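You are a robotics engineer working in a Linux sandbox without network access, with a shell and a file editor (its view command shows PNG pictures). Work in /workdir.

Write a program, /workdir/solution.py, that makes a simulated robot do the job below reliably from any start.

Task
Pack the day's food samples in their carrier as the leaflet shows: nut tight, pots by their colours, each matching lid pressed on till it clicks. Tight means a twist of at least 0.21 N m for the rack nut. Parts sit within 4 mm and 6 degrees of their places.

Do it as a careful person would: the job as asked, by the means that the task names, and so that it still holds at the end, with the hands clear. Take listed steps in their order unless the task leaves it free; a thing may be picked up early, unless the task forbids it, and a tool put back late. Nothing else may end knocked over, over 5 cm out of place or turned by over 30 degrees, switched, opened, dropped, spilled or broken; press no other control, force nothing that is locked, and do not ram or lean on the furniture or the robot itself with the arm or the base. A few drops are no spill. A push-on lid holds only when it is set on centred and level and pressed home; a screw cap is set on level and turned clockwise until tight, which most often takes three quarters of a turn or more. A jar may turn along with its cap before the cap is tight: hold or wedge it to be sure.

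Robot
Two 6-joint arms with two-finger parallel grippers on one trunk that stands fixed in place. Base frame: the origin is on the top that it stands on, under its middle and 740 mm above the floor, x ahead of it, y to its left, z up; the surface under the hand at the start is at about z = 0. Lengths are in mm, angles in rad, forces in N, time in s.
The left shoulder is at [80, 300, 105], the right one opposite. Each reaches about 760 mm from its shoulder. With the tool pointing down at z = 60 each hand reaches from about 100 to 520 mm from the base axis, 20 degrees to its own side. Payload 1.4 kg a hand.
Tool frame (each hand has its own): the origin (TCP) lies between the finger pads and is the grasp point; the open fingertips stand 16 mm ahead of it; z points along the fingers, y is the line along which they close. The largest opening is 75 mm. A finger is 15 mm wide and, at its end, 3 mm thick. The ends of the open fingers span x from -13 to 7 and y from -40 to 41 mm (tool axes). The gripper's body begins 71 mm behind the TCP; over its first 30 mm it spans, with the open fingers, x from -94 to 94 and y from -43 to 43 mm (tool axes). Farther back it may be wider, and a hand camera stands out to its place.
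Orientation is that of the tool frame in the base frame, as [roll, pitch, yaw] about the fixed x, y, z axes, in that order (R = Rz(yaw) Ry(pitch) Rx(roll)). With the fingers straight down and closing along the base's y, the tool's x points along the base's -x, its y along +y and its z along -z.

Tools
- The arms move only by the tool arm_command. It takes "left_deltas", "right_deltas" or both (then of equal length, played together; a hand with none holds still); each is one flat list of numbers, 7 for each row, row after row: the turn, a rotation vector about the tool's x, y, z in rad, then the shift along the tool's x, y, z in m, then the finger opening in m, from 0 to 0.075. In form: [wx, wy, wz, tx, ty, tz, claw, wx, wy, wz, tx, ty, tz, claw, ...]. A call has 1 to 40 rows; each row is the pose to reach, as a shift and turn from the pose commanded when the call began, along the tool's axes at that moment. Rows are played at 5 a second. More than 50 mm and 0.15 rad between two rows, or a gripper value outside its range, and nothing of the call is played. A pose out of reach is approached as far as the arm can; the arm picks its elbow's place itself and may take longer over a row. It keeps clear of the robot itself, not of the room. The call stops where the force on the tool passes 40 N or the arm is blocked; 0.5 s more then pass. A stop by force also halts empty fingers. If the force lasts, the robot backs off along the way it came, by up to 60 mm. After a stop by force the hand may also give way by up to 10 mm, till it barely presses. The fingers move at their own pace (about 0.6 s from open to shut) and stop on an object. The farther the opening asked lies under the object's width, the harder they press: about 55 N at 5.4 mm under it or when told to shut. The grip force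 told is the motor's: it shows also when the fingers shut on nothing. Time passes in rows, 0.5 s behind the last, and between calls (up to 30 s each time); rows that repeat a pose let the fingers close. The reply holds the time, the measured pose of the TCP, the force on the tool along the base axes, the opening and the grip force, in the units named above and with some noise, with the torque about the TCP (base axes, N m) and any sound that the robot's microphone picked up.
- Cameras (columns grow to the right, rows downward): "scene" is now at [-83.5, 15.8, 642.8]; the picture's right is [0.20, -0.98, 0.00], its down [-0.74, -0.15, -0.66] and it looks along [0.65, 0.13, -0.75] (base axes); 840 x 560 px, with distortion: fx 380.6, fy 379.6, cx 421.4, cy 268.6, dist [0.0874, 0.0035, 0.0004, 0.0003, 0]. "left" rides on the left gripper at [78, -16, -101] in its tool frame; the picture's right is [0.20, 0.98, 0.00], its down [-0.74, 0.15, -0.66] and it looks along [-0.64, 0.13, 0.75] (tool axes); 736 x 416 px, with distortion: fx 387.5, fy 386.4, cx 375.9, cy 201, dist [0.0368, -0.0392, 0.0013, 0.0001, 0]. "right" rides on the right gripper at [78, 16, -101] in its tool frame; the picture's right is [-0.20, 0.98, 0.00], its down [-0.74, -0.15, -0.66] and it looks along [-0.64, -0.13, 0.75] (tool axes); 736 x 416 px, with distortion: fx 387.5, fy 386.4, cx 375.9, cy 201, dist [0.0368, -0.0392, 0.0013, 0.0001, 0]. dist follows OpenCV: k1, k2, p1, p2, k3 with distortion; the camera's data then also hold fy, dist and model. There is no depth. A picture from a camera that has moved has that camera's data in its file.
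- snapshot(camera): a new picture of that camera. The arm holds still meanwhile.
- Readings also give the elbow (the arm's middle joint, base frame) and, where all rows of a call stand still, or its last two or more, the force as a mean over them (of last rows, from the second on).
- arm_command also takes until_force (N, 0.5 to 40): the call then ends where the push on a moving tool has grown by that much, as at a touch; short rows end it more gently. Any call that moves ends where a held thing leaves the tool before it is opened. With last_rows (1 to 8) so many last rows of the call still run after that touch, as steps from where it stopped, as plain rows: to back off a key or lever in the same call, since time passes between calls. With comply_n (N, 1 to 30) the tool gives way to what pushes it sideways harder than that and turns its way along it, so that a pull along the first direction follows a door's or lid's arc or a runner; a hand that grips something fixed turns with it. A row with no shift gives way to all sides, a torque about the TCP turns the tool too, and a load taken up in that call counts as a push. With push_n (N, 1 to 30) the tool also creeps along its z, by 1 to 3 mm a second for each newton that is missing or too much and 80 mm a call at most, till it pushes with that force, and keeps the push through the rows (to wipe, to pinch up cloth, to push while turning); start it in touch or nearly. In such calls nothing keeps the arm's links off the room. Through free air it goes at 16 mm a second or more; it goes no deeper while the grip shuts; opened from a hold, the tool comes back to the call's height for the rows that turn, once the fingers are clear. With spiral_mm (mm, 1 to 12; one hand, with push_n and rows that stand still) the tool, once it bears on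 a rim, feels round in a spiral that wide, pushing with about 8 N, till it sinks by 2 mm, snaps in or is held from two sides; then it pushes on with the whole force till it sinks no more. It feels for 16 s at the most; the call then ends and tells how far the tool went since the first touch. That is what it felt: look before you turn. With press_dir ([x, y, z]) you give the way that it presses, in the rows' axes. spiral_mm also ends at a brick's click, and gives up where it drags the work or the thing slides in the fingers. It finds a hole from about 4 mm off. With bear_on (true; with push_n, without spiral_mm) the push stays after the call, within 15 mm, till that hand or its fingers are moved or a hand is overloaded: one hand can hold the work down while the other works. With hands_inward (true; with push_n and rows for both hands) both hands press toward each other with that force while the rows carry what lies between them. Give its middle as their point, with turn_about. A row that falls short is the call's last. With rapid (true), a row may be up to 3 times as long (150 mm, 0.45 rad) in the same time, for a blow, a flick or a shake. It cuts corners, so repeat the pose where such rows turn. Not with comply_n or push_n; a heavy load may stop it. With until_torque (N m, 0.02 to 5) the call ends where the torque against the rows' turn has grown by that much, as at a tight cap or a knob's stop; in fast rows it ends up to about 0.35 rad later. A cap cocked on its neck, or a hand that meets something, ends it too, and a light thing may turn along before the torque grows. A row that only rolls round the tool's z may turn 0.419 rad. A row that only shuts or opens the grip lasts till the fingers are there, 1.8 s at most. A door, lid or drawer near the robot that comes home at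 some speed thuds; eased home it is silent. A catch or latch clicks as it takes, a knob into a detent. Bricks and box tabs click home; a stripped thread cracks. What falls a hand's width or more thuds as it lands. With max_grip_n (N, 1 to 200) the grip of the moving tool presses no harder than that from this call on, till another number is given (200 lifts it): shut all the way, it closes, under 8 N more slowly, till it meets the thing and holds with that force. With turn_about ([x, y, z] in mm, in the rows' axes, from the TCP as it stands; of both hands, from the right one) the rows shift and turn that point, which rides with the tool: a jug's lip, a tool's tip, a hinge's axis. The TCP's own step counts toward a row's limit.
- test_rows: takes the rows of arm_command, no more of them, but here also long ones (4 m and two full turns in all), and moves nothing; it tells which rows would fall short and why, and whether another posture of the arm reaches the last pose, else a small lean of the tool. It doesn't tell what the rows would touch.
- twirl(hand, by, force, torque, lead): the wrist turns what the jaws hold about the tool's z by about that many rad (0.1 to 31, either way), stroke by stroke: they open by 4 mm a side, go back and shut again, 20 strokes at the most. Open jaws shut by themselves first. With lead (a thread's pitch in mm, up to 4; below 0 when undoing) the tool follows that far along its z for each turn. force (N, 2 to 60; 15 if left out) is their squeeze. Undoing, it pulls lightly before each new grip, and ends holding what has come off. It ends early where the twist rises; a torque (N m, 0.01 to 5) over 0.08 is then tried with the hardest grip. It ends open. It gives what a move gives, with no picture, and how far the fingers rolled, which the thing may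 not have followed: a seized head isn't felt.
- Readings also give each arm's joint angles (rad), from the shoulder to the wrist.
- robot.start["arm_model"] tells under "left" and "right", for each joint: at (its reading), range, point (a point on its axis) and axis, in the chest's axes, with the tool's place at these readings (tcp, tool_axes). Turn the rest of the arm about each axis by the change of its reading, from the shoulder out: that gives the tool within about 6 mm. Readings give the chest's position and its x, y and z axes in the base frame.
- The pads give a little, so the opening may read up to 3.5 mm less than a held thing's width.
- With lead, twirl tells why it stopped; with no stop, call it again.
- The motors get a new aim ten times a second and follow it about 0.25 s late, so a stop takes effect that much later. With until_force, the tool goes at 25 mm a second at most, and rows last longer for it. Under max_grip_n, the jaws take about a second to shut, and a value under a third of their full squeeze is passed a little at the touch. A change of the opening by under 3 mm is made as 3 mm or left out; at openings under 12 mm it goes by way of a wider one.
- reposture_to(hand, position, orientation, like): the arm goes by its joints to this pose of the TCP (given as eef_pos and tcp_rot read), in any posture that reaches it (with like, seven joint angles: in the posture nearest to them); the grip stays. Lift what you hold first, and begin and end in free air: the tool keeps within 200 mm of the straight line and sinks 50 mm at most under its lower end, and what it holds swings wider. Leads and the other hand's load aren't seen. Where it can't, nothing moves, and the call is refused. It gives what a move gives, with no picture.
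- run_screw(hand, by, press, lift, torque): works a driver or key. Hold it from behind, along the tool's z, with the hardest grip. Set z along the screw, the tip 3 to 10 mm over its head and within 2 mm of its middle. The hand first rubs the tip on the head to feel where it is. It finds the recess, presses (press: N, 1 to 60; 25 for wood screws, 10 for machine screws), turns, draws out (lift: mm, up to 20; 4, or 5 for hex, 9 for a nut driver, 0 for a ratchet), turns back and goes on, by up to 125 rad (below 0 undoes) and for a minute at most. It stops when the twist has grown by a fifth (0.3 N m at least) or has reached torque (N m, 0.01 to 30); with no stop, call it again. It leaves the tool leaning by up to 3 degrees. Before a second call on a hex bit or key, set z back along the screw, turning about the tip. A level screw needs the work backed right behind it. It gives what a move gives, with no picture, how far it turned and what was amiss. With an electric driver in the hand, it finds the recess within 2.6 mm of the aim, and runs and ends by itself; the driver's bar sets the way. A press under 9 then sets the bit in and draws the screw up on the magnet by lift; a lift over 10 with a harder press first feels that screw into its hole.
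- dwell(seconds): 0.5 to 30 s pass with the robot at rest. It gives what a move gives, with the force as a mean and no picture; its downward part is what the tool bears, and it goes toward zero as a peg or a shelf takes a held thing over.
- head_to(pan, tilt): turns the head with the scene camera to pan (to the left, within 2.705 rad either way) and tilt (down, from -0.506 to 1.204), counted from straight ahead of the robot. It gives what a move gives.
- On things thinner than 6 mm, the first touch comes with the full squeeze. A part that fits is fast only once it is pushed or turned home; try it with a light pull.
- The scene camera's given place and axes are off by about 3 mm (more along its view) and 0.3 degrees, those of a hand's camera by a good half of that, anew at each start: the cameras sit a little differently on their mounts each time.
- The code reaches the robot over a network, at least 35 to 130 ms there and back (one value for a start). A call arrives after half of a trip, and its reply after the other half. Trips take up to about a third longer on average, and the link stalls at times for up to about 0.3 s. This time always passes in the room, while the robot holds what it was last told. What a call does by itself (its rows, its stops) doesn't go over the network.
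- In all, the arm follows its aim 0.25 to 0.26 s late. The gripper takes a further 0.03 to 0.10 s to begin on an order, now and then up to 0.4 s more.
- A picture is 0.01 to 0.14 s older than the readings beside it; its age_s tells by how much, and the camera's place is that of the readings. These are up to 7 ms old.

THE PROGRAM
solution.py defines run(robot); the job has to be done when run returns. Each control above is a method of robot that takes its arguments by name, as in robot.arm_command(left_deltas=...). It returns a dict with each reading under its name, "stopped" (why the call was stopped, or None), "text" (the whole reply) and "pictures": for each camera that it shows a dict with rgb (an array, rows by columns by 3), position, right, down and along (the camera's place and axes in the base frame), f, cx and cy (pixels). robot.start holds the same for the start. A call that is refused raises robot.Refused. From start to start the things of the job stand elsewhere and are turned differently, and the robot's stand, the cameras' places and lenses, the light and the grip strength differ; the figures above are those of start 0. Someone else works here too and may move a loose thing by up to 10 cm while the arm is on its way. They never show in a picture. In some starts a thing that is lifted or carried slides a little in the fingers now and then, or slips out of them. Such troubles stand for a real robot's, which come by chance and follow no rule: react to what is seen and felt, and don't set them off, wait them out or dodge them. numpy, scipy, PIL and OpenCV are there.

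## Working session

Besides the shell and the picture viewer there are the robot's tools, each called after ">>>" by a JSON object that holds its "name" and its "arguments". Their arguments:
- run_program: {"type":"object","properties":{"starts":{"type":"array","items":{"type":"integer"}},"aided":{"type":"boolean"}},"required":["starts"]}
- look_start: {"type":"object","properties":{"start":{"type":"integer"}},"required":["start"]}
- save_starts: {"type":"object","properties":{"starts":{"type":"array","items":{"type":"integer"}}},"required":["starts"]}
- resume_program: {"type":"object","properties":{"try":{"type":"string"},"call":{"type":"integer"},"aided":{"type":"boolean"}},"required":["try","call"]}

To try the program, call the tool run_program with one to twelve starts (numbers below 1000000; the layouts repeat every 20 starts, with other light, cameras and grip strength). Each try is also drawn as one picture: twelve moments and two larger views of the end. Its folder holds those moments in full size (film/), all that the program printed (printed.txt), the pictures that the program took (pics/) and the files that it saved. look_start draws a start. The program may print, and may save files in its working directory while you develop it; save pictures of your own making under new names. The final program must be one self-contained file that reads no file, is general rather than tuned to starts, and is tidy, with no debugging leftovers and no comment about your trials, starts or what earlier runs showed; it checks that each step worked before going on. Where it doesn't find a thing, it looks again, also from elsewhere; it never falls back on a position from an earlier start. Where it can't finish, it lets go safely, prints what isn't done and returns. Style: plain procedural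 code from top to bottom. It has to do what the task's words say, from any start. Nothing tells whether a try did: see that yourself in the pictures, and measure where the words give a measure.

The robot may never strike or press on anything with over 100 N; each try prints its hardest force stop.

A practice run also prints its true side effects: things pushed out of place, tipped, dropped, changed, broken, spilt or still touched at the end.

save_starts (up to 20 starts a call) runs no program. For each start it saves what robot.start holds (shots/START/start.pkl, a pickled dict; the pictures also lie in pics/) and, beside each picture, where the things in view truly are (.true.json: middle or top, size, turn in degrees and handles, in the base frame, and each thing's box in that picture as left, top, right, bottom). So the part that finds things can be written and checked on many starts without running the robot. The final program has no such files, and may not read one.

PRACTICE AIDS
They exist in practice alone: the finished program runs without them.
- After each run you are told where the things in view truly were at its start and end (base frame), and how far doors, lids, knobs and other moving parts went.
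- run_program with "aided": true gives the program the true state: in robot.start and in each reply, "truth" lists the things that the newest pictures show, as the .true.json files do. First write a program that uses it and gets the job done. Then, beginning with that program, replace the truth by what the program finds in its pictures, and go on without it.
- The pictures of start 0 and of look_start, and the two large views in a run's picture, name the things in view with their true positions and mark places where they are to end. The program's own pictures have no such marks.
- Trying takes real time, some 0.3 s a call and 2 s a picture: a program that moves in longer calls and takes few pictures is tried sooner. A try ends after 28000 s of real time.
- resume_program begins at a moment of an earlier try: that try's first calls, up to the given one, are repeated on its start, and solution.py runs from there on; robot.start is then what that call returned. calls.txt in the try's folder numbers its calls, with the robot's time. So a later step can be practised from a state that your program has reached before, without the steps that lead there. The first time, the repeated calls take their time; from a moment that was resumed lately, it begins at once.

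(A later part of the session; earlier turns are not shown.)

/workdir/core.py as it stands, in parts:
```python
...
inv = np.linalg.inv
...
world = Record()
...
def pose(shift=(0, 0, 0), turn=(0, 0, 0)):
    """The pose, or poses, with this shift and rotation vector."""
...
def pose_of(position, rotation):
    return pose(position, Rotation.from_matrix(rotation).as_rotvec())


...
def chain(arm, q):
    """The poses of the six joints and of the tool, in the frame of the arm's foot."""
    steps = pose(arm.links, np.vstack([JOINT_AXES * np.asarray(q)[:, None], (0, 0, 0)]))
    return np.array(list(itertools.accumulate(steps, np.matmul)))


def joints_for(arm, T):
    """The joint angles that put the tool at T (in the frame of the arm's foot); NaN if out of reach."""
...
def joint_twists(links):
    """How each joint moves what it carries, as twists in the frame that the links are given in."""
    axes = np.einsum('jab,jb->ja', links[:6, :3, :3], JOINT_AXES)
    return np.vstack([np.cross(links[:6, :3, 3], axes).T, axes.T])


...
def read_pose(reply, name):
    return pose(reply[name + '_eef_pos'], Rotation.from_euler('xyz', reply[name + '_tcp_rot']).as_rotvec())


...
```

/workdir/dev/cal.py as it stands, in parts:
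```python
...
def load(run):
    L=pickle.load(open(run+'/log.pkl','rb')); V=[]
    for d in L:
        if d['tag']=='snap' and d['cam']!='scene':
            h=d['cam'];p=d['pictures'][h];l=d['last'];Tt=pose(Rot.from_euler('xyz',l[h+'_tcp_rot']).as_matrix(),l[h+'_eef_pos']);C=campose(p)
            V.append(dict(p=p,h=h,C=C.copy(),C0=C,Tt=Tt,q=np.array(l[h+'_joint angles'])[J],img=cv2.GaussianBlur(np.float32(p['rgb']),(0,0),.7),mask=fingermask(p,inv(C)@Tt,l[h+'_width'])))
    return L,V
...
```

```bash
cd /workdir && cat > dev/t5.py <<'E'
import sys; sys.path.insert(0,'dev')
from t1 import *
vars(world).update(pickle.load(open('runs/007_start0/state_035.pkl','rb')))
arm=world.right;L=pickle.load(open(sys.argv[1]+'/log.pkl','rb'));C=chain(arm,arm.command)[6]
print(L[3][3]['text'])
for n,name,k,r in L:
    rows=np.reshape(k['right_deltas'],(-1,7));C=C@pose(rows[-1,3:6]*1e3,rows[-1,:3]);c=joints_for(arm,C)
    q=joints_for(arm,inv(arm.foot)@read_pose(r,'right'));links=chain(arm,q);J=joint_twists(links);p=links[6][:3,3]
    F=np.array(r['right_force']);M=np.array(r['right_ft_torque'])+np.cross(p/1e3,F)
    tau=J[:3].T@F/1e3+J[3:].T@M
    print(n,len(rows),((c-q)*1e3).round(1),tau.round(2),q.round(3),p.round(1),F)
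E
python3 dev/t5.py runs/008_start0 | cut -c1-210
```

```text
clock: 108.8
left_eef_pos: [204.8, 529.7, 189.6]
left_tcp_rot: [3.135, 0.248, -2.131]
left_force: [0.0, 0.6, 0.3]
left_ft_torque: [-0.01, 0.05, 0.08]
left_width: 75.1
left_finger_force: 0.1
left_joint angles: [-1.005, -0.033, 0.0, 1.585, 1.342, 1.578, 0.003]
left_elbow: [66.0, 309.9, 368.9]
right_eef_pos: [291.1, 43.9, 148.2]
right_tcp_rot: [3.133, 0.205, -2.084]
right_force: [-1.7, -2.4, -1.4]
right_ft_torque: [0.01, 0.02, 0.01]
right_width: 75.1
right_finger_force: 0.0
right_joint angles: [0.977, 0.581, 0.0, 0.962, 1.395, 1.545, -0.079]
right_elbow: [152.0, -162.9, 326.1]
right joints allow a turn about the tool's z of: [2.094, -1.92]
chest position: [-0.1, 0.2, 105.0]
chest axes: [[1.0, 0.0, 0.0], [0.0, 1.0, 0.0], [0.0, 0.0, 1.0]]
head pan, tilt: [0.202, 0.852]
36 27 [ -3.9   9.8 -14.2  -1.2  15.   16.4] [ 0.01  0.71  1.51  1.27 -0.03 -0.05] [ 0.97  0.58  0.72  1.63 -0.03 -0.08] [232.7 343.1 148. ] [-2.8 -4.4 -2.4]
37 3 [-1.3  1.4 -5.8  0.9 -0.3 -1.3] [-0.01  0.54  1.12  0.94  0.    0.  ] [ 0.97  0.58  0.72  1.63 -0.03 -0.08] [232.1 343.2 148. ] [-2.1 -3.2 -1.8]
38 3 [-1.1 -0.4 -2.5 -0.6 -0.8  0.9] [ 0.22  1.02  1.94  1.55 -0.04  0.07] [ 0.97  0.58  0.72  1.63 -0.03 -0.08] [231.9 343.4 148.1] [-4.1 -5.  -3.4]
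39 3 [-1.8 -0.7 -1.9 -1.8 -0.2 -0.8] [ 0.04  0.43  0.87  0.73 -0.03  0.01] [ 0.98  0.58  0.72  1.64 -0.03 -0.08] [231.2 343.7 148.2] [-1.7 -2.4 -1.4]
40 3 [-0.1 -0.8 -1.5 -1.3 -0.  -0.1] [-0.01  0.59  0.6   0.28 -0.    0.01] [ 0.98  0.58  0.72  1.64 -0.03 -0.08] [231.2 343.8 148.4] [-0.6 -0.9 -1.6]
41 3 [ 0.5 -0.6 -3.  -0.9 -0.4 -1.5] [-0.14  0.94  1.66  1.27  0.05 -0.05] [ 0.98  0.58  0.72  1.64 -0.03 -0.08] [231.3 343.6 148.3] [-2.6 -4.7 -3.1]
42 3 [ 1.1 -0.3 -0.9 -4.4  1.9  0.2] [ 0.13  1.47  2.57  1.95 -0.06  0.03] [ 0.98  0.58  0.71  1.64 -0.03 -0.08] [231.1 343.  148.8] [-4.8 -6.6 -4.8]
43 3 [ 0.7 -0.2 12.6 -1.9  1.  -0.5] [ 0.18 -0.3  -0.39 -0.27 -0.04 -0.01] [ 0.97  0.58  0.7   1.64 -0.03 -0.08] [232.5 344.9 152.7] [0.2 1.  0.8]
44 3 [-0.1  0.7 -3.9  1.7  0.1 -0.2] [ 0.16  0.98  1.59  1.18 -0.04  0.08] [ 0.97  0.58  0.7   1.64 -0.03 -0.08] [232.6 345.2 152.9] [-3.1 -3.7 -3.1]
45 3 [-0.1  0.4 -4.5 -0.4 -0.3 -1.1] [-0.19  0.96  1.52  1.14  0.09  0.03] [ 0.97  0.58  0.7   1.64 -0.03 -0.08] [232.4 345.  152.8] [-2.2 -3.9 -2.9]
46 3 [-0.4  0.7 -4.6  0.5 -0.5 -2.3] [-0.25  0.28  0.53  0.44  0.07  0.05] [ 0.98  0.58  0.7   1.64 -0.03 -0.07] [232.2 345.  152.8] [-0.6 -1.7 -0.9]
47 3 [ 1.3  0.6 -4.   0.9  0.3  1.2] [ 0.09  0.02  0.06  0.06 -0.03 -0.  ] [ 0.97  0.58  0.7   1.64 -0.03 -0.07] [232.7 344.8 152.9] [-0.3 -0.1 -0.1]
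48 3 [ 0.2  0.  -3.7  5.1  0.8  2. ] [ 0.11 -0.29 -0.72 -0.62 -0.07  0.01] [ 0.97  0.58  0.7   1.64 -0.03 -0.08] [233.4 345.8 152.9] [1.3 2.4 1.2]
49 3 [  0.1  -1.  -16.3  -1.2   0.   -3.6] [ 0.1   0.7   0.93  0.63 -0.04  0.02] [ 0.97  0.58  0.71  1.64 -0.03 -0.07] [231.9 343.8 149.3] [-1.5 -1.8 -1.9]
50 3 [ 0.4  2.  -7.4  2.1 -1.1 -0.6] [-0.    0.26  0.49  0.41 -0.    0.02] [ 0.97  0.58  0.72  1.64 -0.03 -0.07] [232.  343.4 149.1] [-0.9 -1.3 -0.8]
51 3 [ 2.6  1.2 -4.8  6.9  2.3  3.4] [-0.19 -0.17 -0.57 -0.56  0.07  0.01] [ 0.97  0.58  0.72  1.63 -0.03 -0.08] [233.5 344.1 149.3] [1.6 1.7 0.7]
52 3 [-0.1 -2.5  1.5  2.5 -0.8  3.7] [ 0.34  0.49  0.52  0.26 -0.11  0.05] [ 0.97  0.58  0.71  1.63 -0.03 -0.08] [234.6 345.3 149.6] [-1.3 -0.4 -1.4]
53 3 [-2.  -5.1 -1.2 -6.1 -1.5 -3.8] [ 0.17  0.69  1.    0.7  -0.09  0.05] [ 0.97  0.59  0.71  1.63 -0.03 -0.08] [233.5 345.  148.1] [-1.9 -2.  -2. ]
54 3 [-2.  -5.2 -7.2 -3.  -0.7 -3.7] [ 0.13  0.67  1.03  0.72 -0.04 -0.01] [ 0.97  0.59  0.71  1.64 -0.03 -0.07] [232.1 344.5 145.1] [-1.9 -2.4 -2.1]
55 3 [ 1.9 -1.2  2.1 -1.6  2.4  5.7] [-0.    0.04  0.13  0.13  0.01 -0.02] [ 0.97  0.59  0.71  1.64 -0.03 -0.08] [233.  344.7 146. ] [-0.2 -0.4 -0.1]
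56 3 [ 0.4  1.5 -3.9  2.8  0.4  5.2] [ 0.2  -0.29 -0.4  -0.27 -0.07  0.  ] [ 0.97  0.59  0.71  1.63 -0.03 -0.08] [233.6 345.  146.5] [0.2 1.1 0.8]
57 3 [-3.1 -3.6 -5.4 -3.4 -0.3 -7.8] [-0.57  0.65  0.8   0.46  0.23 -0.05] [ 0.98  0.6   0.71  1.64 -0.03 -0.07] [231.7 345.  144.6] [ 0.  -2.4 -1.9]
58 3 [-1.7 -3.1 -3.4 -5.8 -2.1 -7.4] [ 0.18  0.28  0.68  0.6  -0.05  0.05] [ 0.98  0.6   0.71  1.64 -0.03 -0.07] [230.4 344.3 143.4] [-1.8 -1.8 -1. ]
59 3 [-0.1  3.4 -1.6  3.7  1.   1.7] [-0.12 -0.62 -0.49 -0.16  0.02 -0.02] [ 0.98  0.6   0.71  1.64 -0.03 -0.07] [230.9 345.3 145.2] [0.5 0.2 1.5]
60 3 [ 0.7  0.9 -4.6  5.1  0.9  2.6] [ 0.02 -0.35 -1.2  -1.16 -0.   -0.01] [ 0.98  0.59  0.71  1.64 -0.03 -0.07] [231.7 346.  145.3] [2.7 4.1 1.5]
61 3 [-0.8 -4.9 -0.8 -5.5 -3.1 -7.5] [ 0.17  1.09  1.9   1.48 -0.06  0.05] [ 0.98  0.6   0.71  1.64 -0.03 -0.07] [231.2 345.5 144. ] [-3.7 -4.7 -3.3]
62 3 [ -2.3  -9.8  -1.9  -9.5  -3.  -10. ] [-0.13  0.83  1.3   0.95  0.05  0.06] [ 0.98  0.61  0.71  1.65 -0.02 -0.06] [229.5 344.6 140.5] [-2.  -3.3 -2.4]
63 3 [-0.3  0.6  9.4  4.3  2.3  6.4] [ 0.08 -0.31 -0.52 -0.41 -0.04 -0.03] [ 0.98  0.61  0.69  1.65 -0.03 -0.06] [231.2 347.5 143.9] [0.8 1.4 0.9]
64 3 [-1.2 -1.4  8.9  1.  -0.1  5.6] [-0.05 -0.41 -0.41 -0.19  0.   -0.05] [ 0.98  0.61  0.68  1.64 -0.02 -0.07] [232.4 349.7 146.4] [0.6 0.5 1.1]
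65 3 [ -0.  -15.6  -5.3 -10.3  -3.5  -8.5] [ 0.09  1.47  1.65  0.9  -0.04  0.07] [ 0.98  0.63  0.68  1.66 -0.02 -0.06] [231.3 347.7 139.7] [-2.4 -3.  -4.1]
66 3 [ -2.  -10.6  -9.1  -9.5  -4.9  -8.6] [ 0.06  0.77  0.74  0.33 -0.02  0.03] [ 0.98  0.64  0.69  1.66 -0.02 -0.05] [229.3 345.4 134.2] [-0.9 -1.  -2. ]
67 3 [ 0.1 -0.3 13.7  1.9  2.3  7.8] [ 0.29  0.28  0.16 -0.04 -0.13 -0.02] [ 0.98  0.64  0.67  1.66 -0.02 -0.06] [231.3 348.4 138.2] [-0.5  0.3 -0.8]
68 3 [1.8 5.3 0.6 7.4 2.4 7.5] [ 0.34 -0.63 -1.04 -0.82 -0.12 -0.02] [ 0.98  0.63  0.67  1.66 -0.02 -0.07] [233.2 350.  141.3] [1.2 3.1 1.8]
69 3 [ -1.  -15.2 -22.5  -5.5  -4.5 -12.4] [ 0.18  0.47 -0.09 -0.42 -0.04  0.03] [ 0.98  0.65  0.69  1.66 -0.02 -0.05] [230.6 346.5 130.7] [ 0.7  1.9 -0.9]
70 4 [ -2.9 -18.1 -13.3 -14.8  -5.6 -12.5] [-0.28  1.27  1.3   0.64  0.11  0.03] [ 0.99  0.67  0.7   1.68 -0.01 -0.04] [227.1 342.7 121.5] [-1.  -2.5 -3.2]
71 3 [-0.4  3.9 22.1  5.2  4.9 10.4] [-0.04 -0.9  -1.34 -1.01  0.03 -0.1 ] [ 0.99  0.66  0.67  1.67 -0.02 -0.05] [230.  348.  128.9] [2.4 3.1 2.3]
72 3 [ 0.2  4.2 12.9  9.2  4.7  6.9] [-0.05 -1.09 -1.33 -0.85 -0.01 -0.07] [ 0.99  0.66  0.66  1.66 -0.02 -0.06] [232.5 352.5 134.4] [2.1 2.7 2.9]
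73 6 [ 0.4 -4.5 -1.  -4.1  1.7  0.5] [ 0.1  -0.78 -0.55 -0.09 -0.06 -0.07] [ 0.98  0.66  0.65  1.67 -0.02 -0.06] [232.2 352.2 133.2] [0.2 0.4 2. ]
74 6 [ 0.1 -1.  -1.4 -1.1  0.   0.1] [-0.15  0.78  1.06  0.7   0.05 -0.02] [ 0.98  0.66  0.65  1.67 -0.02 -0.06] [232.3 352.3 133.3] [-1.4 -2.8 -2.3]
75 6 [ 0.9 -1.6  0.4 -2.4  1.2  0.9] [ 0.08  1.09  1.57  1.12 -0.03  0.04] [ 0.98  0.66  0.65  1.67 -0.02 -0.06] [232.6 352.3 133.6] [-2.8 -3.8 -3.1]
76 6 [ 1.9  1.6 11.6  1.2  0.4  1.7] [-0.13 -0.39 -0.54 -0.4   0.08 -0.02] [ 0.98  0.66  0.63  1.67 -0.02 -0.06] [234.9 354.3 137.9] [1.1 1.1 1. ]
77 6 [-1.3 -0.7 -4.1 -6.8  0.6  0.7] [-0.12  0.54  0.56  0.28  0.02  0.02] [ 0.98  0.66  0.63  1.67 -0.02 -0.06] [233.4 353.2 137.5] [-0.5 -1.2 -1.5]
78 6 [-0.2 -2.4  1.3 -9.3 -0.8 -2.1] [-0.11  1.07  1.37  0.91  0.04  0.01] [ 0.98  0.67  0.63  1.68 -0.02 -0.06] [232.6 352.1 137.7] [-1.9 -3.3 -3. ]
79 6 [1.6 3.4 7.9 3.2 1.4 1.4] [ 0.15 -1.   -1.75 -1.45 -0.05 -0.02] [ 0.98  0.66  0.62  1.68 -0.03 -0.06] [234.5 354.  141.8] [3.  5.1 3. ]
80 6 [-1.6 -2.7 10.4 -2.3  0.2  3.3] [ 0.3  -0.15 -0.32 -0.29 -0.11 -0.05] [ 0.98  0.67  0.6   1.68 -0.03 -0.06] [235.1 355.9 144.1] [0.2 1.3 0.5]
81 6 [  0.   -7.    2.5 -17.    1.   -4.7] [ 0.18  0.82  1.58  1.38 -0.07  0.07] [ 0.98  0.67  0.6   1.7  -0.03 -0.06] [233.2 353.7 142.7] [-3.6 -4.5 -2.6]
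82 6 [ -0.2 -13.3  -1.  -13.1  -0.2  -4.9] [-0.15  1.09  1.77  1.45  0.08 -0.02] [ 0.98  0.69  0.59  1.71 -0.03 -0.05] [231.7 351.9 138. ] [-2.9 -5.1 -3.1]
83 6 [ 0.   2.1 15.4  0.  -0.3  2.8] [ 0.08 -0.92 -1.48 -1.18 -0.04 -0.03] [ 0.98  0.68  0.57  1.71 -0.03 -0.06] [233.6 354.4 143.3] [2.7 4.3 2.9]
84 6 [ 1.4 -5.3 21.  -3.3  1.5  3.2] [-0.03 -0.27 -0.11  0.06 -0.   -0.01] [ 0.98  0.69  0.55  1.72 -0.03 -0.06] [235.9 357.  147. ] [-0.1 -0.3  0.6]
85 6 [ -0.1  -6.6   2.8 -10.6  -1.   -2. ] [-0.13  1.54  2.16  1.66  0.07 -0.01] [ 0.98  0.69  0.54  1.73 -0.03 -0.06] [235.2 355.9 145.8] [-3.5 -5.9 -4.5]
86 6 [  0.8  -8.2  -0.5 -10.8   0.7  -2. ] [ 0.28  0.88  1.14  0.83 -0.1   0.12] [ 0.98  0.7   0.54  1.74 -0.03 -0.06] [234.3 354.3 143.2] [-2.6 -2.4 -2.5]
87 6 [ 2.5  1.5 10.   0.8  1.9  5.2] [ 0.07  0.16  0.03 -0.11 -0.02  0.  ] [ 0.98  0.7   0.53  1.74 -0.03 -0.06] [236.4 355.7 147. ] [ 0.   0.3 -0.5]
88 6 [ 2.5  0.5 -4.3  3.1  1.3  6.4] [ 0.2  -0.86 -1.46 -1.28 -0.01 -0.06] [ 0.98  0.7   0.53  1.73 -0.03 -0.07] [237.7 355.6 147. ] [2.6 4.5 2.6]
89 6 [  0.9  -6.8  -3.5 -14.3   0.2  -1.9] [-0.05  1.15  1.04  0.51  0.02  0.  ] [ 0.98  0.71  0.53  1.75 -0.03 -0.07] [236.1 352.8 144.3] [-1.  -1.7 -2.9]
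90 6 [ -1.   -3.2  -4.8 -12.3  -1.8  -4.7] [-0.22 -0.01 -0.01  0.02  0.11 -0.  ] [ 0.98  0.71  0.53  1.76 -0.03 -0.06] [234.1 350.4 142.8] [ 0.5 -0.1  0.2]
91 6 [ 0.  -1.9  6.   2.3  1.4  4.9] [ 0.23  0.21  0.51  0.49 -0.14  0.03] [ 0.98  0.71  0.52  1.76 -0.03 -0.07] [235.3 352.2 144.2] [-1.7 -1.6 -0.9]
92 6 [-0.2 -1.3 20.7 -0.9  0.1  3.5] [ 0.41 -0.77 -0.87 -0.58 -0.16 -0.02] [ 0.98  0.71  0.49  1.76 -0.03 -0.07] [237.4 355.2 149.3] [0.6 2.4 2.1]
93 6 [-0.  -4.6 -6.3 -8.5  0.1 -4.8] [ 0.16  1.25  1.92  1.59 -0.01  0.05] [ 0.98  0.72  0.5   1.77 -0.03 -0.07] [235.9 353.4 146.8] [-4.1 -5.4 -3.9]
94 6 [ -0.4  -0.4 -22.5  -0.3  -3.6  -9.1] [ 0.36  1.61  2.03  1.46 -0.15  0.12] [ 0.98  0.72  0.52  1.77 -0.03 -0.06] [234.2 350.8 142.3] [-4.2 -4.5 -4.5]
95 6 [1.2 5.9 6.1 8.2 3.8 8.9] [-0.29 -1.25 -1.68 -1.26  0.11 -0.08] [ 0.98  0.71  0.51  1.76 -0.03 -0.06] [236.3 353.4 146.8] [3.6 4.  3.7]
96 6 [ 1.9 -3.9 15.7  1.4  2.7  8.6] [ 0.23 -1.06 -1.22 -0.81 -0.06 -0.08] [ 0.97  0.72  0.49  1.76 -0.03 -0.07] [238.9 355.9 149.7] [1.6 3.  3. ]
97 6 [ -1.2 -14.2  -0.3 -13.7  -2.2  -8.7] [ 0.52  1.01  1.49  1.23 -0.21  0.14] [ 0.98  0.73  0.48  1.77 -0.03 -0.06] [237.2 354.3 144.7] [-4.  -3.5 -3. ]
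98 6 [ -2.   -5.8 -20.    0.7  -4.9 -10.7] [-0.02  1.45  2.13  1.7  -0.    0.05] [ 0.98  0.74  0.5   1.77 -0.03 -0.05] [235.5 352.7 138.6] [-4.1 -6.1 -4.3]
99 6 [-0.2 -1.6 29.  -2.3  3.9  8.4] [ 0.36 -1.19 -1.44 -1.06 -0.16 -0.01] [ 0.98  0.74  0.47  1.77 -0.03 -0.06] [237.8 356.8 145.4] [1.7 3.9 3.2]
100 6 [ 0.3 -1.4 14.5  2.9  5.7  8. ] [-0.06 -0.6  -0.93 -0.86 -0.   -0.07] [ 0.98  0.74  0.45  1.77 -0.04 -0.07] [239.4 360.  149. ] [1.9 2.4 1.5]
101 6 [ -0.8  -3.9 -15.1  -4.   -5.1 -10.4] [-0.06  1.4   1.92  1.54  0.01  0.06] [ 0.98  0.74  0.46  1.77 -0.03 -0.06] [238.  357.8 144.7] [-3.5 -5.3 -4. ]
102 6 [  0.4   5.3 -33.7   6.3  -4.1 -13.3] [ 0.17  1.37  1.9   1.49 -0.06  0.1 ] [ 0.98  0.74  0.49  1.77 -0.03 -0.05] [236.3 354.8 139.9] [-4. -5. -4.]
103 6 [ 3.5  5.1  7.3  7.5  7.  17.1] [ 0.04 -1.02 -1.53 -1.29 -0.04 -0.07] [ 0.97  0.73  0.48  1.76 -0.03 -0.06] [239.1 357.  144.4] [3.  4.4 3. ]
104 6 [  5.   20.5 -13.   18.1   8.8  14.4] [ 0.2  -1.27 -1.25 -0.7  -0.13 -0.04] [ 0.97  0.71  0.49  1.74 -0.04 -0.08] [241.4 358.  150.6] [1.3 2.5 3.4]
105 6 [  2.5 -22.4 -13.2 -17.3  -7.3  -8.7] [ 0.02  1.07  1.09  0.66 -0.03  0.08] [ 0.97  0.74  0.5   1.76 -0.04 -0.07] [240.2 352.9 139.2] [-1.6 -2.  -2.7]
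106 7 [  0.1 -11.3 -25.6  -6.9  -8.5  -6.6] [ 0.16  1.17  0.94  0.36 -0.02  0.04] [ 0.97  0.75  0.52  1.77 -0.03 -0.06] [238.3 348.1 129.7] [-1.2 -1.  -2.9]
107 6 [ 7.2 22.5 -4.8 24.7 11.  19.6] [-0.15 -1.11 -1.11 -0.64  0.03 -0.06] [ 0.96  0.72  0.53  1.74 -0.04 -0.08] [243.  351.2 138.2] [1.8 1.8 2.8]
108 7 [ 5.2 26.8 -7.4 20.2  8.5 14.3] [-0.22 -0.36 -0.04  0.19  0.08 -0.12] [ 0.95  0.7   0.53  1.72 -0.05 -0.1 ] [246.1 353.1 148.2] [ 0.  -1.3  0.6]
```

```bash
cd /workdir && cat > dev/t5.py <<'E'
import sys; sys.path.insert(0,'dev')
from t1 import *
vars(world).update(pickle.load(open('runs/007_start0/state_035.pkl','rb')))
arm=world.right;L=pickle.load(open(sys.argv[1]+'/log.pkl','rb'));C=chain(arm,arm.command)[6]
m=pickle.load(open('shots/0/start.pkl','rb'))['arm_model']['right'];J6=[0,1,3,4,5,6]
home=joints_for(arm,inv(arm.foot)@pose_of(np.array(m['tcp'])+[-.1,.2,105],np.array(m['tool_axes']).T));sg=np.sign(np.sum(joint_twists(chain(arm,home))[3:].T*np.array(m['axis'])[J6],1))
last=None
for n,name,k,r in L:
    rows=np.reshape(k['right_deltas'],(-1,7));c1=joints_for(arm,C@pose(rows[-2,3:6]*1e3,rows[-2,:3]));C=C@pose(rows[-1,3:6]*1e3,rows[-1,:3]);c=joints_for(arm,C)
    q=joints_for(arm,inv(arm.foot)@read_pose(r,'right'));j=home+sg*(np.array(r['right_joint angles'])-m['at'])[J6]
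    if last is not None: print(n,len(rows),'pose-joint',((q-j)*1e3).round(1),'push',((c1-last)*1e3).round(),'moved',((j-last)*1e3).round(),'left',((c-j)*1e3).round())
    last=j
E
python3 dev/t5.py runs/008_start0 | cut -c1-210
```

```text
37 3 pose-joint [-1.9 -0.8  3.2 -2.3 -0.2  0.2] push [ 4. 13. 11.  9. 10. 10.] moved [ 2. -2.  0.  1.  0.  1.] left [-3.  1. -3. -1. -1. -1.]
38 3 pose-joint [-0.8 -2.4  2.2 -1.8  0.6 -0.6] push [ 3. 14. 13.  7. 10. 11.] moved [0. 2. 0. 0. 0. 0.] left [-2. -3. -0. -2. -0.  0.]
39 3 pose-joint [-0.   2.3 -3.4  1.1  0.8  0.1] push [ -6. -17. -15. -11. -10. -11.] moved [ 1. -4.  4. -1.  0.  0.] left [-2.  2. -5. -1.  1. -1.]
40 3 pose-joint [ 0.1  1.  -1.4  1.4  0.8  0.3] push [ -5. -12. -20.  -9. -10. -10.] moved [ 0.  2. -4.  1.  0.  0.] left [-0.  0. -3.  0.  1.  0.]
41 3 pose-joint [-0.4  1.6 -2.   2.3  1.2 -0.2] push [ 7. 19. 12. 13. 14. 13.] moved [0. 0. 0. 0. 0. 2.] left [ 0.  1. -5.  1.  1. -2.]
42 3 pose-joint [-1.5 -0.1  0.4 -0.3 -1.6 -0.4] push [ 6. 20. 11. 14. 14. 13.] moved [ 0.  2. -5.  7.  1.  0.] left [-0. -0. -0. -5.  0. -0.]
43 3 pose-joint [-1.2  2.2 -1.7  1.6 -1.7  0.1] push [ -8. -18. -20. -12. -15. -13.] moved [ -1.  -2. -14.   0.  -1.   0.] left [-1.  2. 11. -0. -1. -0.]
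44 3 pose-joint [-1.1 -0.6  0.7 -0.1  0.2  0.3] push [ -8. -16. -22. -10. -15. -13.] moved [ 0.  2. -2.  0. -2.  0.] left [-1.  0. -3.  2.  0.  0.]
45 3 pose-joint [-0.9 -1.9  3.7 -1.7  0.5 -0.6] push [ 6. 19. 15. 13. 15. 15.] moved [ 0.  1. -2.  2.  0.  2.] left [-1. -2. -1. -2.  0. -2.]
46 3 pose-joint [-0.6 -1.6  2.8 -2.2 -1.  -0.3] push [ 6. 18. 18. 11. 15. 14.] moved [ 0. -1.  2.  0.  2.  2.] left [-1. -1. -2. -2. -1. -3.]
47 3 pose-joint [ 0.2 -2.2  1.3 -1.1  0.7  0.5] push [ -8. -21. -19. -15. -15. -15.] moved [-2.  0.  2. -2. -2. -2.] left [ 1. -2. -3. -0.  1.  2.]
48 3 pose-joint [ 0.  -0.2 -0.5  0.8 -0.2 -1.6] push [ -7. -22. -20. -14. -14. -14.] moved [ 0. -2.  2. -7.  0.  0.] left [ 0. -0. -4.  6.  1.  0.]
49 3 pose-joint [-2.1  0.8  0.3  0.  -0.2 -1. ] push [ 8. 21. 16. 15. 15. 14.] moved [ 2.  0. 12.  2.  0.  3.] left [ -2.  -0. -16.  -1.  -0.  -5.]
50 3 pose-joint [-0.5 -1.1  2.2 -2.1 -1.1 -2.4] push [ 6. 22. 17. 14. 15. 15.] moved [-2.  0.  2.  0.  2.  2.] left [-0.  1. -5.  0. -2. -3.]
51 3 pose-joint [-1.  -2.3  3.5 -2.  -1.3 -0.8] push [ -8. -23. -21. -16. -17. -18.] moved [-2.  0.  0. -7. -2. -5.] left [ 2. -1. -1.  5.  1.  3.]
52 3 pose-joint [-0.9  0.1  0.5  0.5 -0.6 -0.5] push [ -9. -24. -20. -16. -17. -16.] moved [ 0.  0. -2. -5.  0. -4.] left [-1. -2.  2.  3. -1.  3.]
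53 3 pose-joint [-0.9  0.2 -1.8  1.6  1.   1.3] push [ 8. 24. 18. 16. 16. 16.] moved [2. 5. 0. 5. 0. 2.] left [-3. -5. -3. -4. -1. -2.]
54 3 pose-joint [-0.9 -1.6  2.  -2.4 -0.3  1. ] push [ 8. 24. 16. 17. 18. 18.] moved [2. 7. 0. 7. 2. 4.] left [-3. -7. -5. -5. -1. -3.]
55 3 pose-joint [-0.8 -0.4  0.4  1.2 -0.7 -2.7] push [ -9. -25. -23. -18. -17. -16.] moved [-2.  0. -4. -2. -2. -2.] left [ 1. -2.  2. -0.  2.  3.]
56 3 pose-joint [ 0.8  0.2  1.7 -0.6  0.9  1.1] push [ -9. -24. -25. -14. -18. -20.] moved [-2. -2. -1. -1. -2. -9.] left [ 1.  2. -2.  2.  1.  6.]
57 3 pose-joint [-0.1 -0.3  2.7 -0.2 -0.8 -0.1] push [10. 26. 22. 17. 20. 20.] moved [4. 4. 1. 3. 2. 9.] left [-3. -4. -3. -4. -1. -8.]
58 3 pose-joint [ 0.6  0.8 -3.4  2.6  1.3  0.3] push [ 9. 26. 23. 17. 18. 19.] moved [1. 2. 6. 3. 0. 7.] left [-1. -2. -7. -3. -1. -7.]
59 3 pose-joint [ 0.7 -0.6  0.7 -0.1  0.4  0.6] push [ -9. -25. -31. -15. -18. -19.] moved [ 0. -2. -6. -1.  0. -2.] left [ 1.  3. -1.  4.  1.  2.]
60 3 pose-joint [ 0.   0.5 -0.2 -0.2 -0.5 -0. ] push [ -9. -27. -27. -17. -18. -18.] moved [ 0. -2.  2. -5.  0. -2.] left [ 1.  1. -5.  5.  0.  3.]
61 3 pose-joint [ 0.8 -1.6  2.2 -0.7 -0.5  0.5] push [10. 29. 23. 19. 20. 21.] moved [ 0.  7. -5.  6.  3.  7.] left [ 0. -6.  1. -6. -4. -7.]
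62 3 pose-joint [-0.9 -2.8  2.6 -0.3 -1.5 -0.6] push [11. 27. 25. 18. 20. 21.] moved [ 4. 11. -2.  9.  4. 11.] left [ -3. -13.   1. -10.  -4. -11.]
63 3 pose-joint [-0.6 -1.4  1.7  0.4  0.2 -2. ] push [-11. -32. -27. -19. -22. -21.] moved [  0.  -2. -12.  -5.  -4.  -5.] left [-1. -1. 11.  5.  2.  4.]
64 3 pose-joint [-1.5  0.  -0.6  1.4  0.3 -0.6] push [-11. -30. -28. -19. -21. -23.] moved [  2.   0. -10.  -2.   0.  -7.] left [-3. -1.  8.  2.  0.  5.]
65 3 pose-joint [-1.5  1.6 -3.8  2.7 -0.3 -0.1] push [10. 32. 26. 23. 24. 23.] moved [ 0. 14.  5.  9.  4.  8.] left [ -1. -14.  -9.  -8.  -4.  -9.]
66 3 pose-joint [ 0.5 -1.8  1.8 -1.8  1.6 -0.4] push [10. 34. 22. 24. 23. 23.] moved [ 0. 14.  0. 14.  3.  9.] left [ -1. -12.  -7. -11.  -3.  -9.]
67 3 pose-joint [-0.6  0.4 -1.4  0.3  0.3  0.7] push [-11. -34. -31. -23. -22. -24.] moved [  1.  -2. -14.  -4.  -1.  -9.] left [-1.  0. 12.  2.  3.  9.]
68 3 pose-joint [-1.4  0.2 -0.5  0.9 -0.1  0.2] push [-12. -32. -35. -21. -23. -23.] moved [-1. -5. -5. -8. -2. -7.] left [0. 5. 0. 8. 2. 8.]
69 3 pose-joint [-0.4 -0.7  1.6 -0.6 -0.6 -1.4] push [12. 38. 31. 26. 27. 28.] moved [ 0. 16. 17.  7.  5. 14.] left [ -1. -16. -21.  -6.  -5. -14.]
70 4 pose-joint [-0.6 -1.6  2.4 -0.8  1.   0.2] push [13. 37. 33. 25. 27. 26.] moved [ 3. 19.  9. 15.  4. 11.] left [ -3. -20. -11. -16.  -5. -12.]
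71 3 pose-joint [-0.2  0.4 -0.2  1.   0.1 -1.2] push [-14. -39. -36. -26. -26. -27.] moved [  0.  -6. -23.  -7.  -4.  -9.] left [-1.  4. 22.  6.  5.  9.]
72 3 pose-joint [-0.4 -2.7  4.5 -3.2  0.4  1. ] push [-14. -37. -38. -24. -27. -28.] moved [  0.  -1. -21.  -5.  -5.  -9.] left [-0.  1. 17.  6.  5.  8.]
73 6 pose-joint [-0.8  0.8 -2.1  0.9  0.7 -1.5] push [ 5. 12. 14.  6. 11. 11.] moved [ 0.  1.  4.  0. -2.  2.] left [-0. -4. -3. -3.  2. -1.]
74 6 pose-joint [-0.9 -0.2 -0.2 -0.   0.7 -1.6] push [ 4. 15.  8. 10. 11.  9.] moved [ 0.  2. -4.  2.  0.  0.] left [-1. -1. -2. -1.  1. -2.]
75 6 pose-joint [ 0.2  1.4 -2.   2.3 -0.5 -0.5] push [ -6. -15. -17. -10. -10. -12.] moved [-2.  0. -2.  0.  0. -2.] left [ 1. -0. -2. -0.  1.  0.]
76 6 pose-joint [-0.7 -0.2 -0.1  1.1  1.1  0.8] push [ -5. -13. -19.  -7. -11. -11.] moved [ -1.   0. -17.   0.  -2.  -3.] left [ 1.  1. 11.  2.  2.  2.]
77 6 pose-joint [-0.4 -1.6  2.5 -1.1  0.5 -1.9] push [ 6. 18. 13. 13. 14. 14.] moved [ 1.  2. -2.  9.  0.  2.] left [-2. -2. -2. -8.  1. -1.]
78 6 pose-joint [-0.1 -1.1 -0.4  1.2  1.3  0.2] push [ 6. 16. 15. 11. 13. 11.] moved [ 0.  2. -2.  7.  0.  0.] left [-0. -4.  1. -8.  0. -2.]
79 6 pose-joint [-0.8 -0.5  2.3  0.1 -0.1 -1.2] push [ -7. -19. -20. -11. -12. -13.] moved [ -1.  -4. -14.  -2.   0.   0.] left [ 1.  3. 10.  3.  1.  0.]
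80 6 pose-joint [-0.2  0.1  0.3  0.4 -0.3 -0.5] push [ -7. -19. -18. -12. -13. -14.] moved [  1.   2. -12.   2.   0.  -4.] left [-2. -3. 11. -2. -0.  3.]
81 6 pose-joint [-0.2  0.2  1.3  0.4 -0.3  0.2] push [ 7. 20. 15. 14. 14. 14.] moved [ 0.  7. -7. 17. -1.  4.] left [ -0.  -7.   4. -17.   1.  -5.]
82 6 pose-joint [-0.1 -2.5  5.8 -4.5 -1.1  0.1] push [ 7. 20. 16. 14. 14. 14.] moved [ 0. 16. -7. 18.  1.  5.] left [ -0. -16.   5. -18.  -1.  -5.]
83 6 pose-joint [-0.1 -2.6  3.8 -0.5  0.3  1.2] push [ -7. -22. -16. -18. -15. -14.] moved [  0.  -2. -17.  -4.  -1.  -4.] left [-0. -1. 19. -0. -0.  4.]
84 6 pose-joint [-0.5 -2.3  4.4 -2.2 -1.3  1.1] push [ -7. -22. -18. -14. -14. -13.] moved [ -1.   5. -25.   5.   0.  -3.] left [ 1. -8. 25. -5.  0.  4.]
85 6 pose-joint [-0.4 -2.7  5.1 -2.6 -0.2  0.1] push [ 7. 19. 21. 12. 14. 17.] moved [ 0.  7. -7. 11.  0.  3.] left [ -0.  -9.   8. -13.  -1.  -2.]
86 6 pose-joint [-1.2  0.5  2.1  0.2 -0.9  0.1] push [ 7. 19. 21. 12. 15. 16.] moved [0. 5. 0. 8. 0. 2.] left [ -0.  -8.   2. -11.  -0.  -2.]
87 6 pose-joint [-1.6 -3.   3.6 -2.6 -0.8 -0.2] push [ -9. -21. -21. -14. -17. -16.] moved [ -2.   2. -15.   2.  -2.  -5.] left [ 1. -1. 14. -2.  1.  5.]
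88 6 pose-joint [-0.1 -0.5  1.4 -0.7 -0.1  0.5] push [ -9. -25. -20. -17. -16. -16.] moved [-4. -3.  3. -5. -2. -7.] left [ 2.  0. -3.  2.  1.  7.]
89 6 pose-joint [-1.  -0.7  1.4 -0.4 -0.4 -0.7] push [ 8. 23. 19. 15. 17. 17.] moved [ 0.  7.  0. 14.  0.  3.] left [ -0.  -7.  -2. -15.  -0.  -3.]
90 6 pose-joint [-0.  -0.5  0.6 -0.1 -0.6  0.1] push [ 7. 23. 19. 15. 17. 16.] moved [ 0.  3.  2. 12.  2.  4.] left [ -1.  -4.  -4. -12.  -2.  -5.]
91 6 pose-joint [-0.   1.4 -1.8  0.7 -1.9 -0.8] push [ -8. -24. -24. -16. -17. -17.] moved [ 0.  0. -7. -3.  0. -4.] left [-0. -0.  4.  3. -1.  4.]
92 6 pose-joint [ 0.1  0.7 -2.   0.6 -0.  -1.3] push [ -8. -22. -27. -15. -19. -18.] moved [  0.   2. -24.   1.  -2.  -3.] left [-0. -1. 19. -0.  0.  2.]
93 6 pose-joint [ 0.2  0.3  0.8  0.1 -0.1  0.5] push [10. 27. 18. 18. 19. 18.] moved [0. 5. 0. 9. 0. 3.] left [ 0. -4. -6. -8. -0. -4.]
94 6 pose-joint [ 0.5 -1.3  0.8  0.4 -0.6  0.5] push [10. 26. 21. 17. 19. 19.] moved [ 0.  2. 19.  0.  4.  9.] left [  0.  -2. -22.   0.  -4.  -9.]
95 6 pose-joint [-0.7 -2.2  3.2 -0.8 -0.4 -1.4] push [ -9. -27. -27. -17. -19. -18.] moved [  0.  -5. -12.  -7.  -4.  -7.] left [1. 4. 9. 7. 3. 8.]
96 6 pose-joint [-1.6 -1.3  2.1 -2.2 -1.1  0. ] push [-10. -28. -24. -18. -19. -20.] moved [ -1.   3. -18.   0.  -2. -10.] left [ 0. -5. 18. -1.  2.  9.]
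97 6 pose-joint [-0.5 -1.1  0.9  0.5 -0.8 -1.2] push [ 9. 28. 25. 17. 20. 21.] moved [ 0. 14. -2. 11.  2. 10.] left [ -2. -15.   1. -13.  -3. -10.]
98 6 pose-joint [ 0.5 -4.3  4.3 -3.2  0.   0.5] push [10. 28. 24. 20. 20. 20.] moved [ 1.  9. 13.  3.  4.  9.] left [ -1. -10. -16.  -3.  -5. -10.]
99 6 pose-joint [ 0.7  1.3 -3.2  2.   0.1 -1. ] push [-10. -33. -26. -22. -21. -20.] moved [  0.  -4. -25.  -3.  -4.  -7.] left [ 1. -0. 26. -0.  4.  7.]
100 6 pose-joint [ 0.4 -1.2  1.8 -0.9  1.4  0.1] push [-10. -27. -33. -17. -21. -22.] moved [  0.   4. -23.   0.  -7.  -9.] left [ 1. -3. 16.  2.  7.  8.]
101 6 pose-joint [ 1.2 -4.3  6.4 -3.9  1.5 -0.6] push [12. 31. 28. 21. 25. 23.] moved [ 0.  7.  7.  7.  5. 11.] left [  0.  -8.  -9.  -8.  -4. -11.]
102 6 pose-joint [-1.2 -2.6  4.5 -3.2 -0.5 -1.3] push [13. 28. 33. 18. 25. 23.] moved [ 2. -7. 32. -7.  6. 14.] left [ -1.   3. -29.   3.  -5. -15.]
103 6 pose-joint [ 0.3 -0.7  2.7 -1.7 -0.5 -0.4] push [-13. -35. -29. -25. -24. -25.] moved [ -5.  -7.  -9.  -9.  -7. -18.] left [ 4.  4. 10.  6.  7. 17.]
104 6 pose-joint [-0.8 -2.2  3.3 -1.7 -0.3  1.2] push [-11. -33. -30. -23. -24. -24.] moved [ -4. -19.   9. -18.  -9. -16.] left [  4.  18. -10.  16.   9.  16.]
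105 6 pose-joint [-0.3 -1.8  3.9 -2.4  0.   0.9] push [13. 36. 34. 23. 27. 29.] moved [-3. 22.  9. 18.  7.  9.] left [  2. -24.  -9. -20.  -7.  -8.]
106 7 pose-joint [-0.3 -1.5  0.  -0.5 -0.4 -1.5] push [13. 36. 35. 23. 27. 28.] moved [ 0. 11. 26.  5.  9.  9.] left [ -0. -13. -26.  -7.  -9.  -8.]
107 6 pose-joint [-0.5  1.   0.3  0.8 -0.4 -0.1] push [-14. -39. -38. -26. -28. -29.] moved [ -7. -25.   1. -26. -11. -21.] left [ 7. 24. -4. 26. 11. 20.]
108 7 pose-joint [-0.7 -1.8  2.2 -0.3 -1.9 -2.4] push [-14. -37. -38. -24. -28. -27.] moved [ -5. -24.   2. -19.  -7. -12.] left [ 4. 25. -5. 20.  7. 12.]
```

```bash
cd /workdir && ls . src dev runs && wc src/*.py
```

```text
.:
core.py
dev
pics
runs
shots
solution.py
src
start0
v

dev:
base.py
build.sh
c1.py
cal.pkl
cal.py
cal2.py
f1.py
f2.py
k1.py
kin.py
m1.py
m2.py
m3.py
mk.sh
mont.py
t1.py
t2.py
t3.py
t4.py
t5.py
vis0.py
wrap.py
x1.py
x2.py
zoom.py

runs:
002_start3
003_start0
004_start0
005_start0
006_start0
007_start0
008_start0

src:
a_head.py
b_shapes.py
c_filter.py
d_vision.py
e_move.py
   81   342  2448 src/a_head.py
  193  1514 10354 src/b_shapes.py
  203  1179  9462 src/c_filter.py
  300  1968 15006 src/d_vision.py
   76   443  3496 src/e_move.py
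  853  5446 40766 total
```

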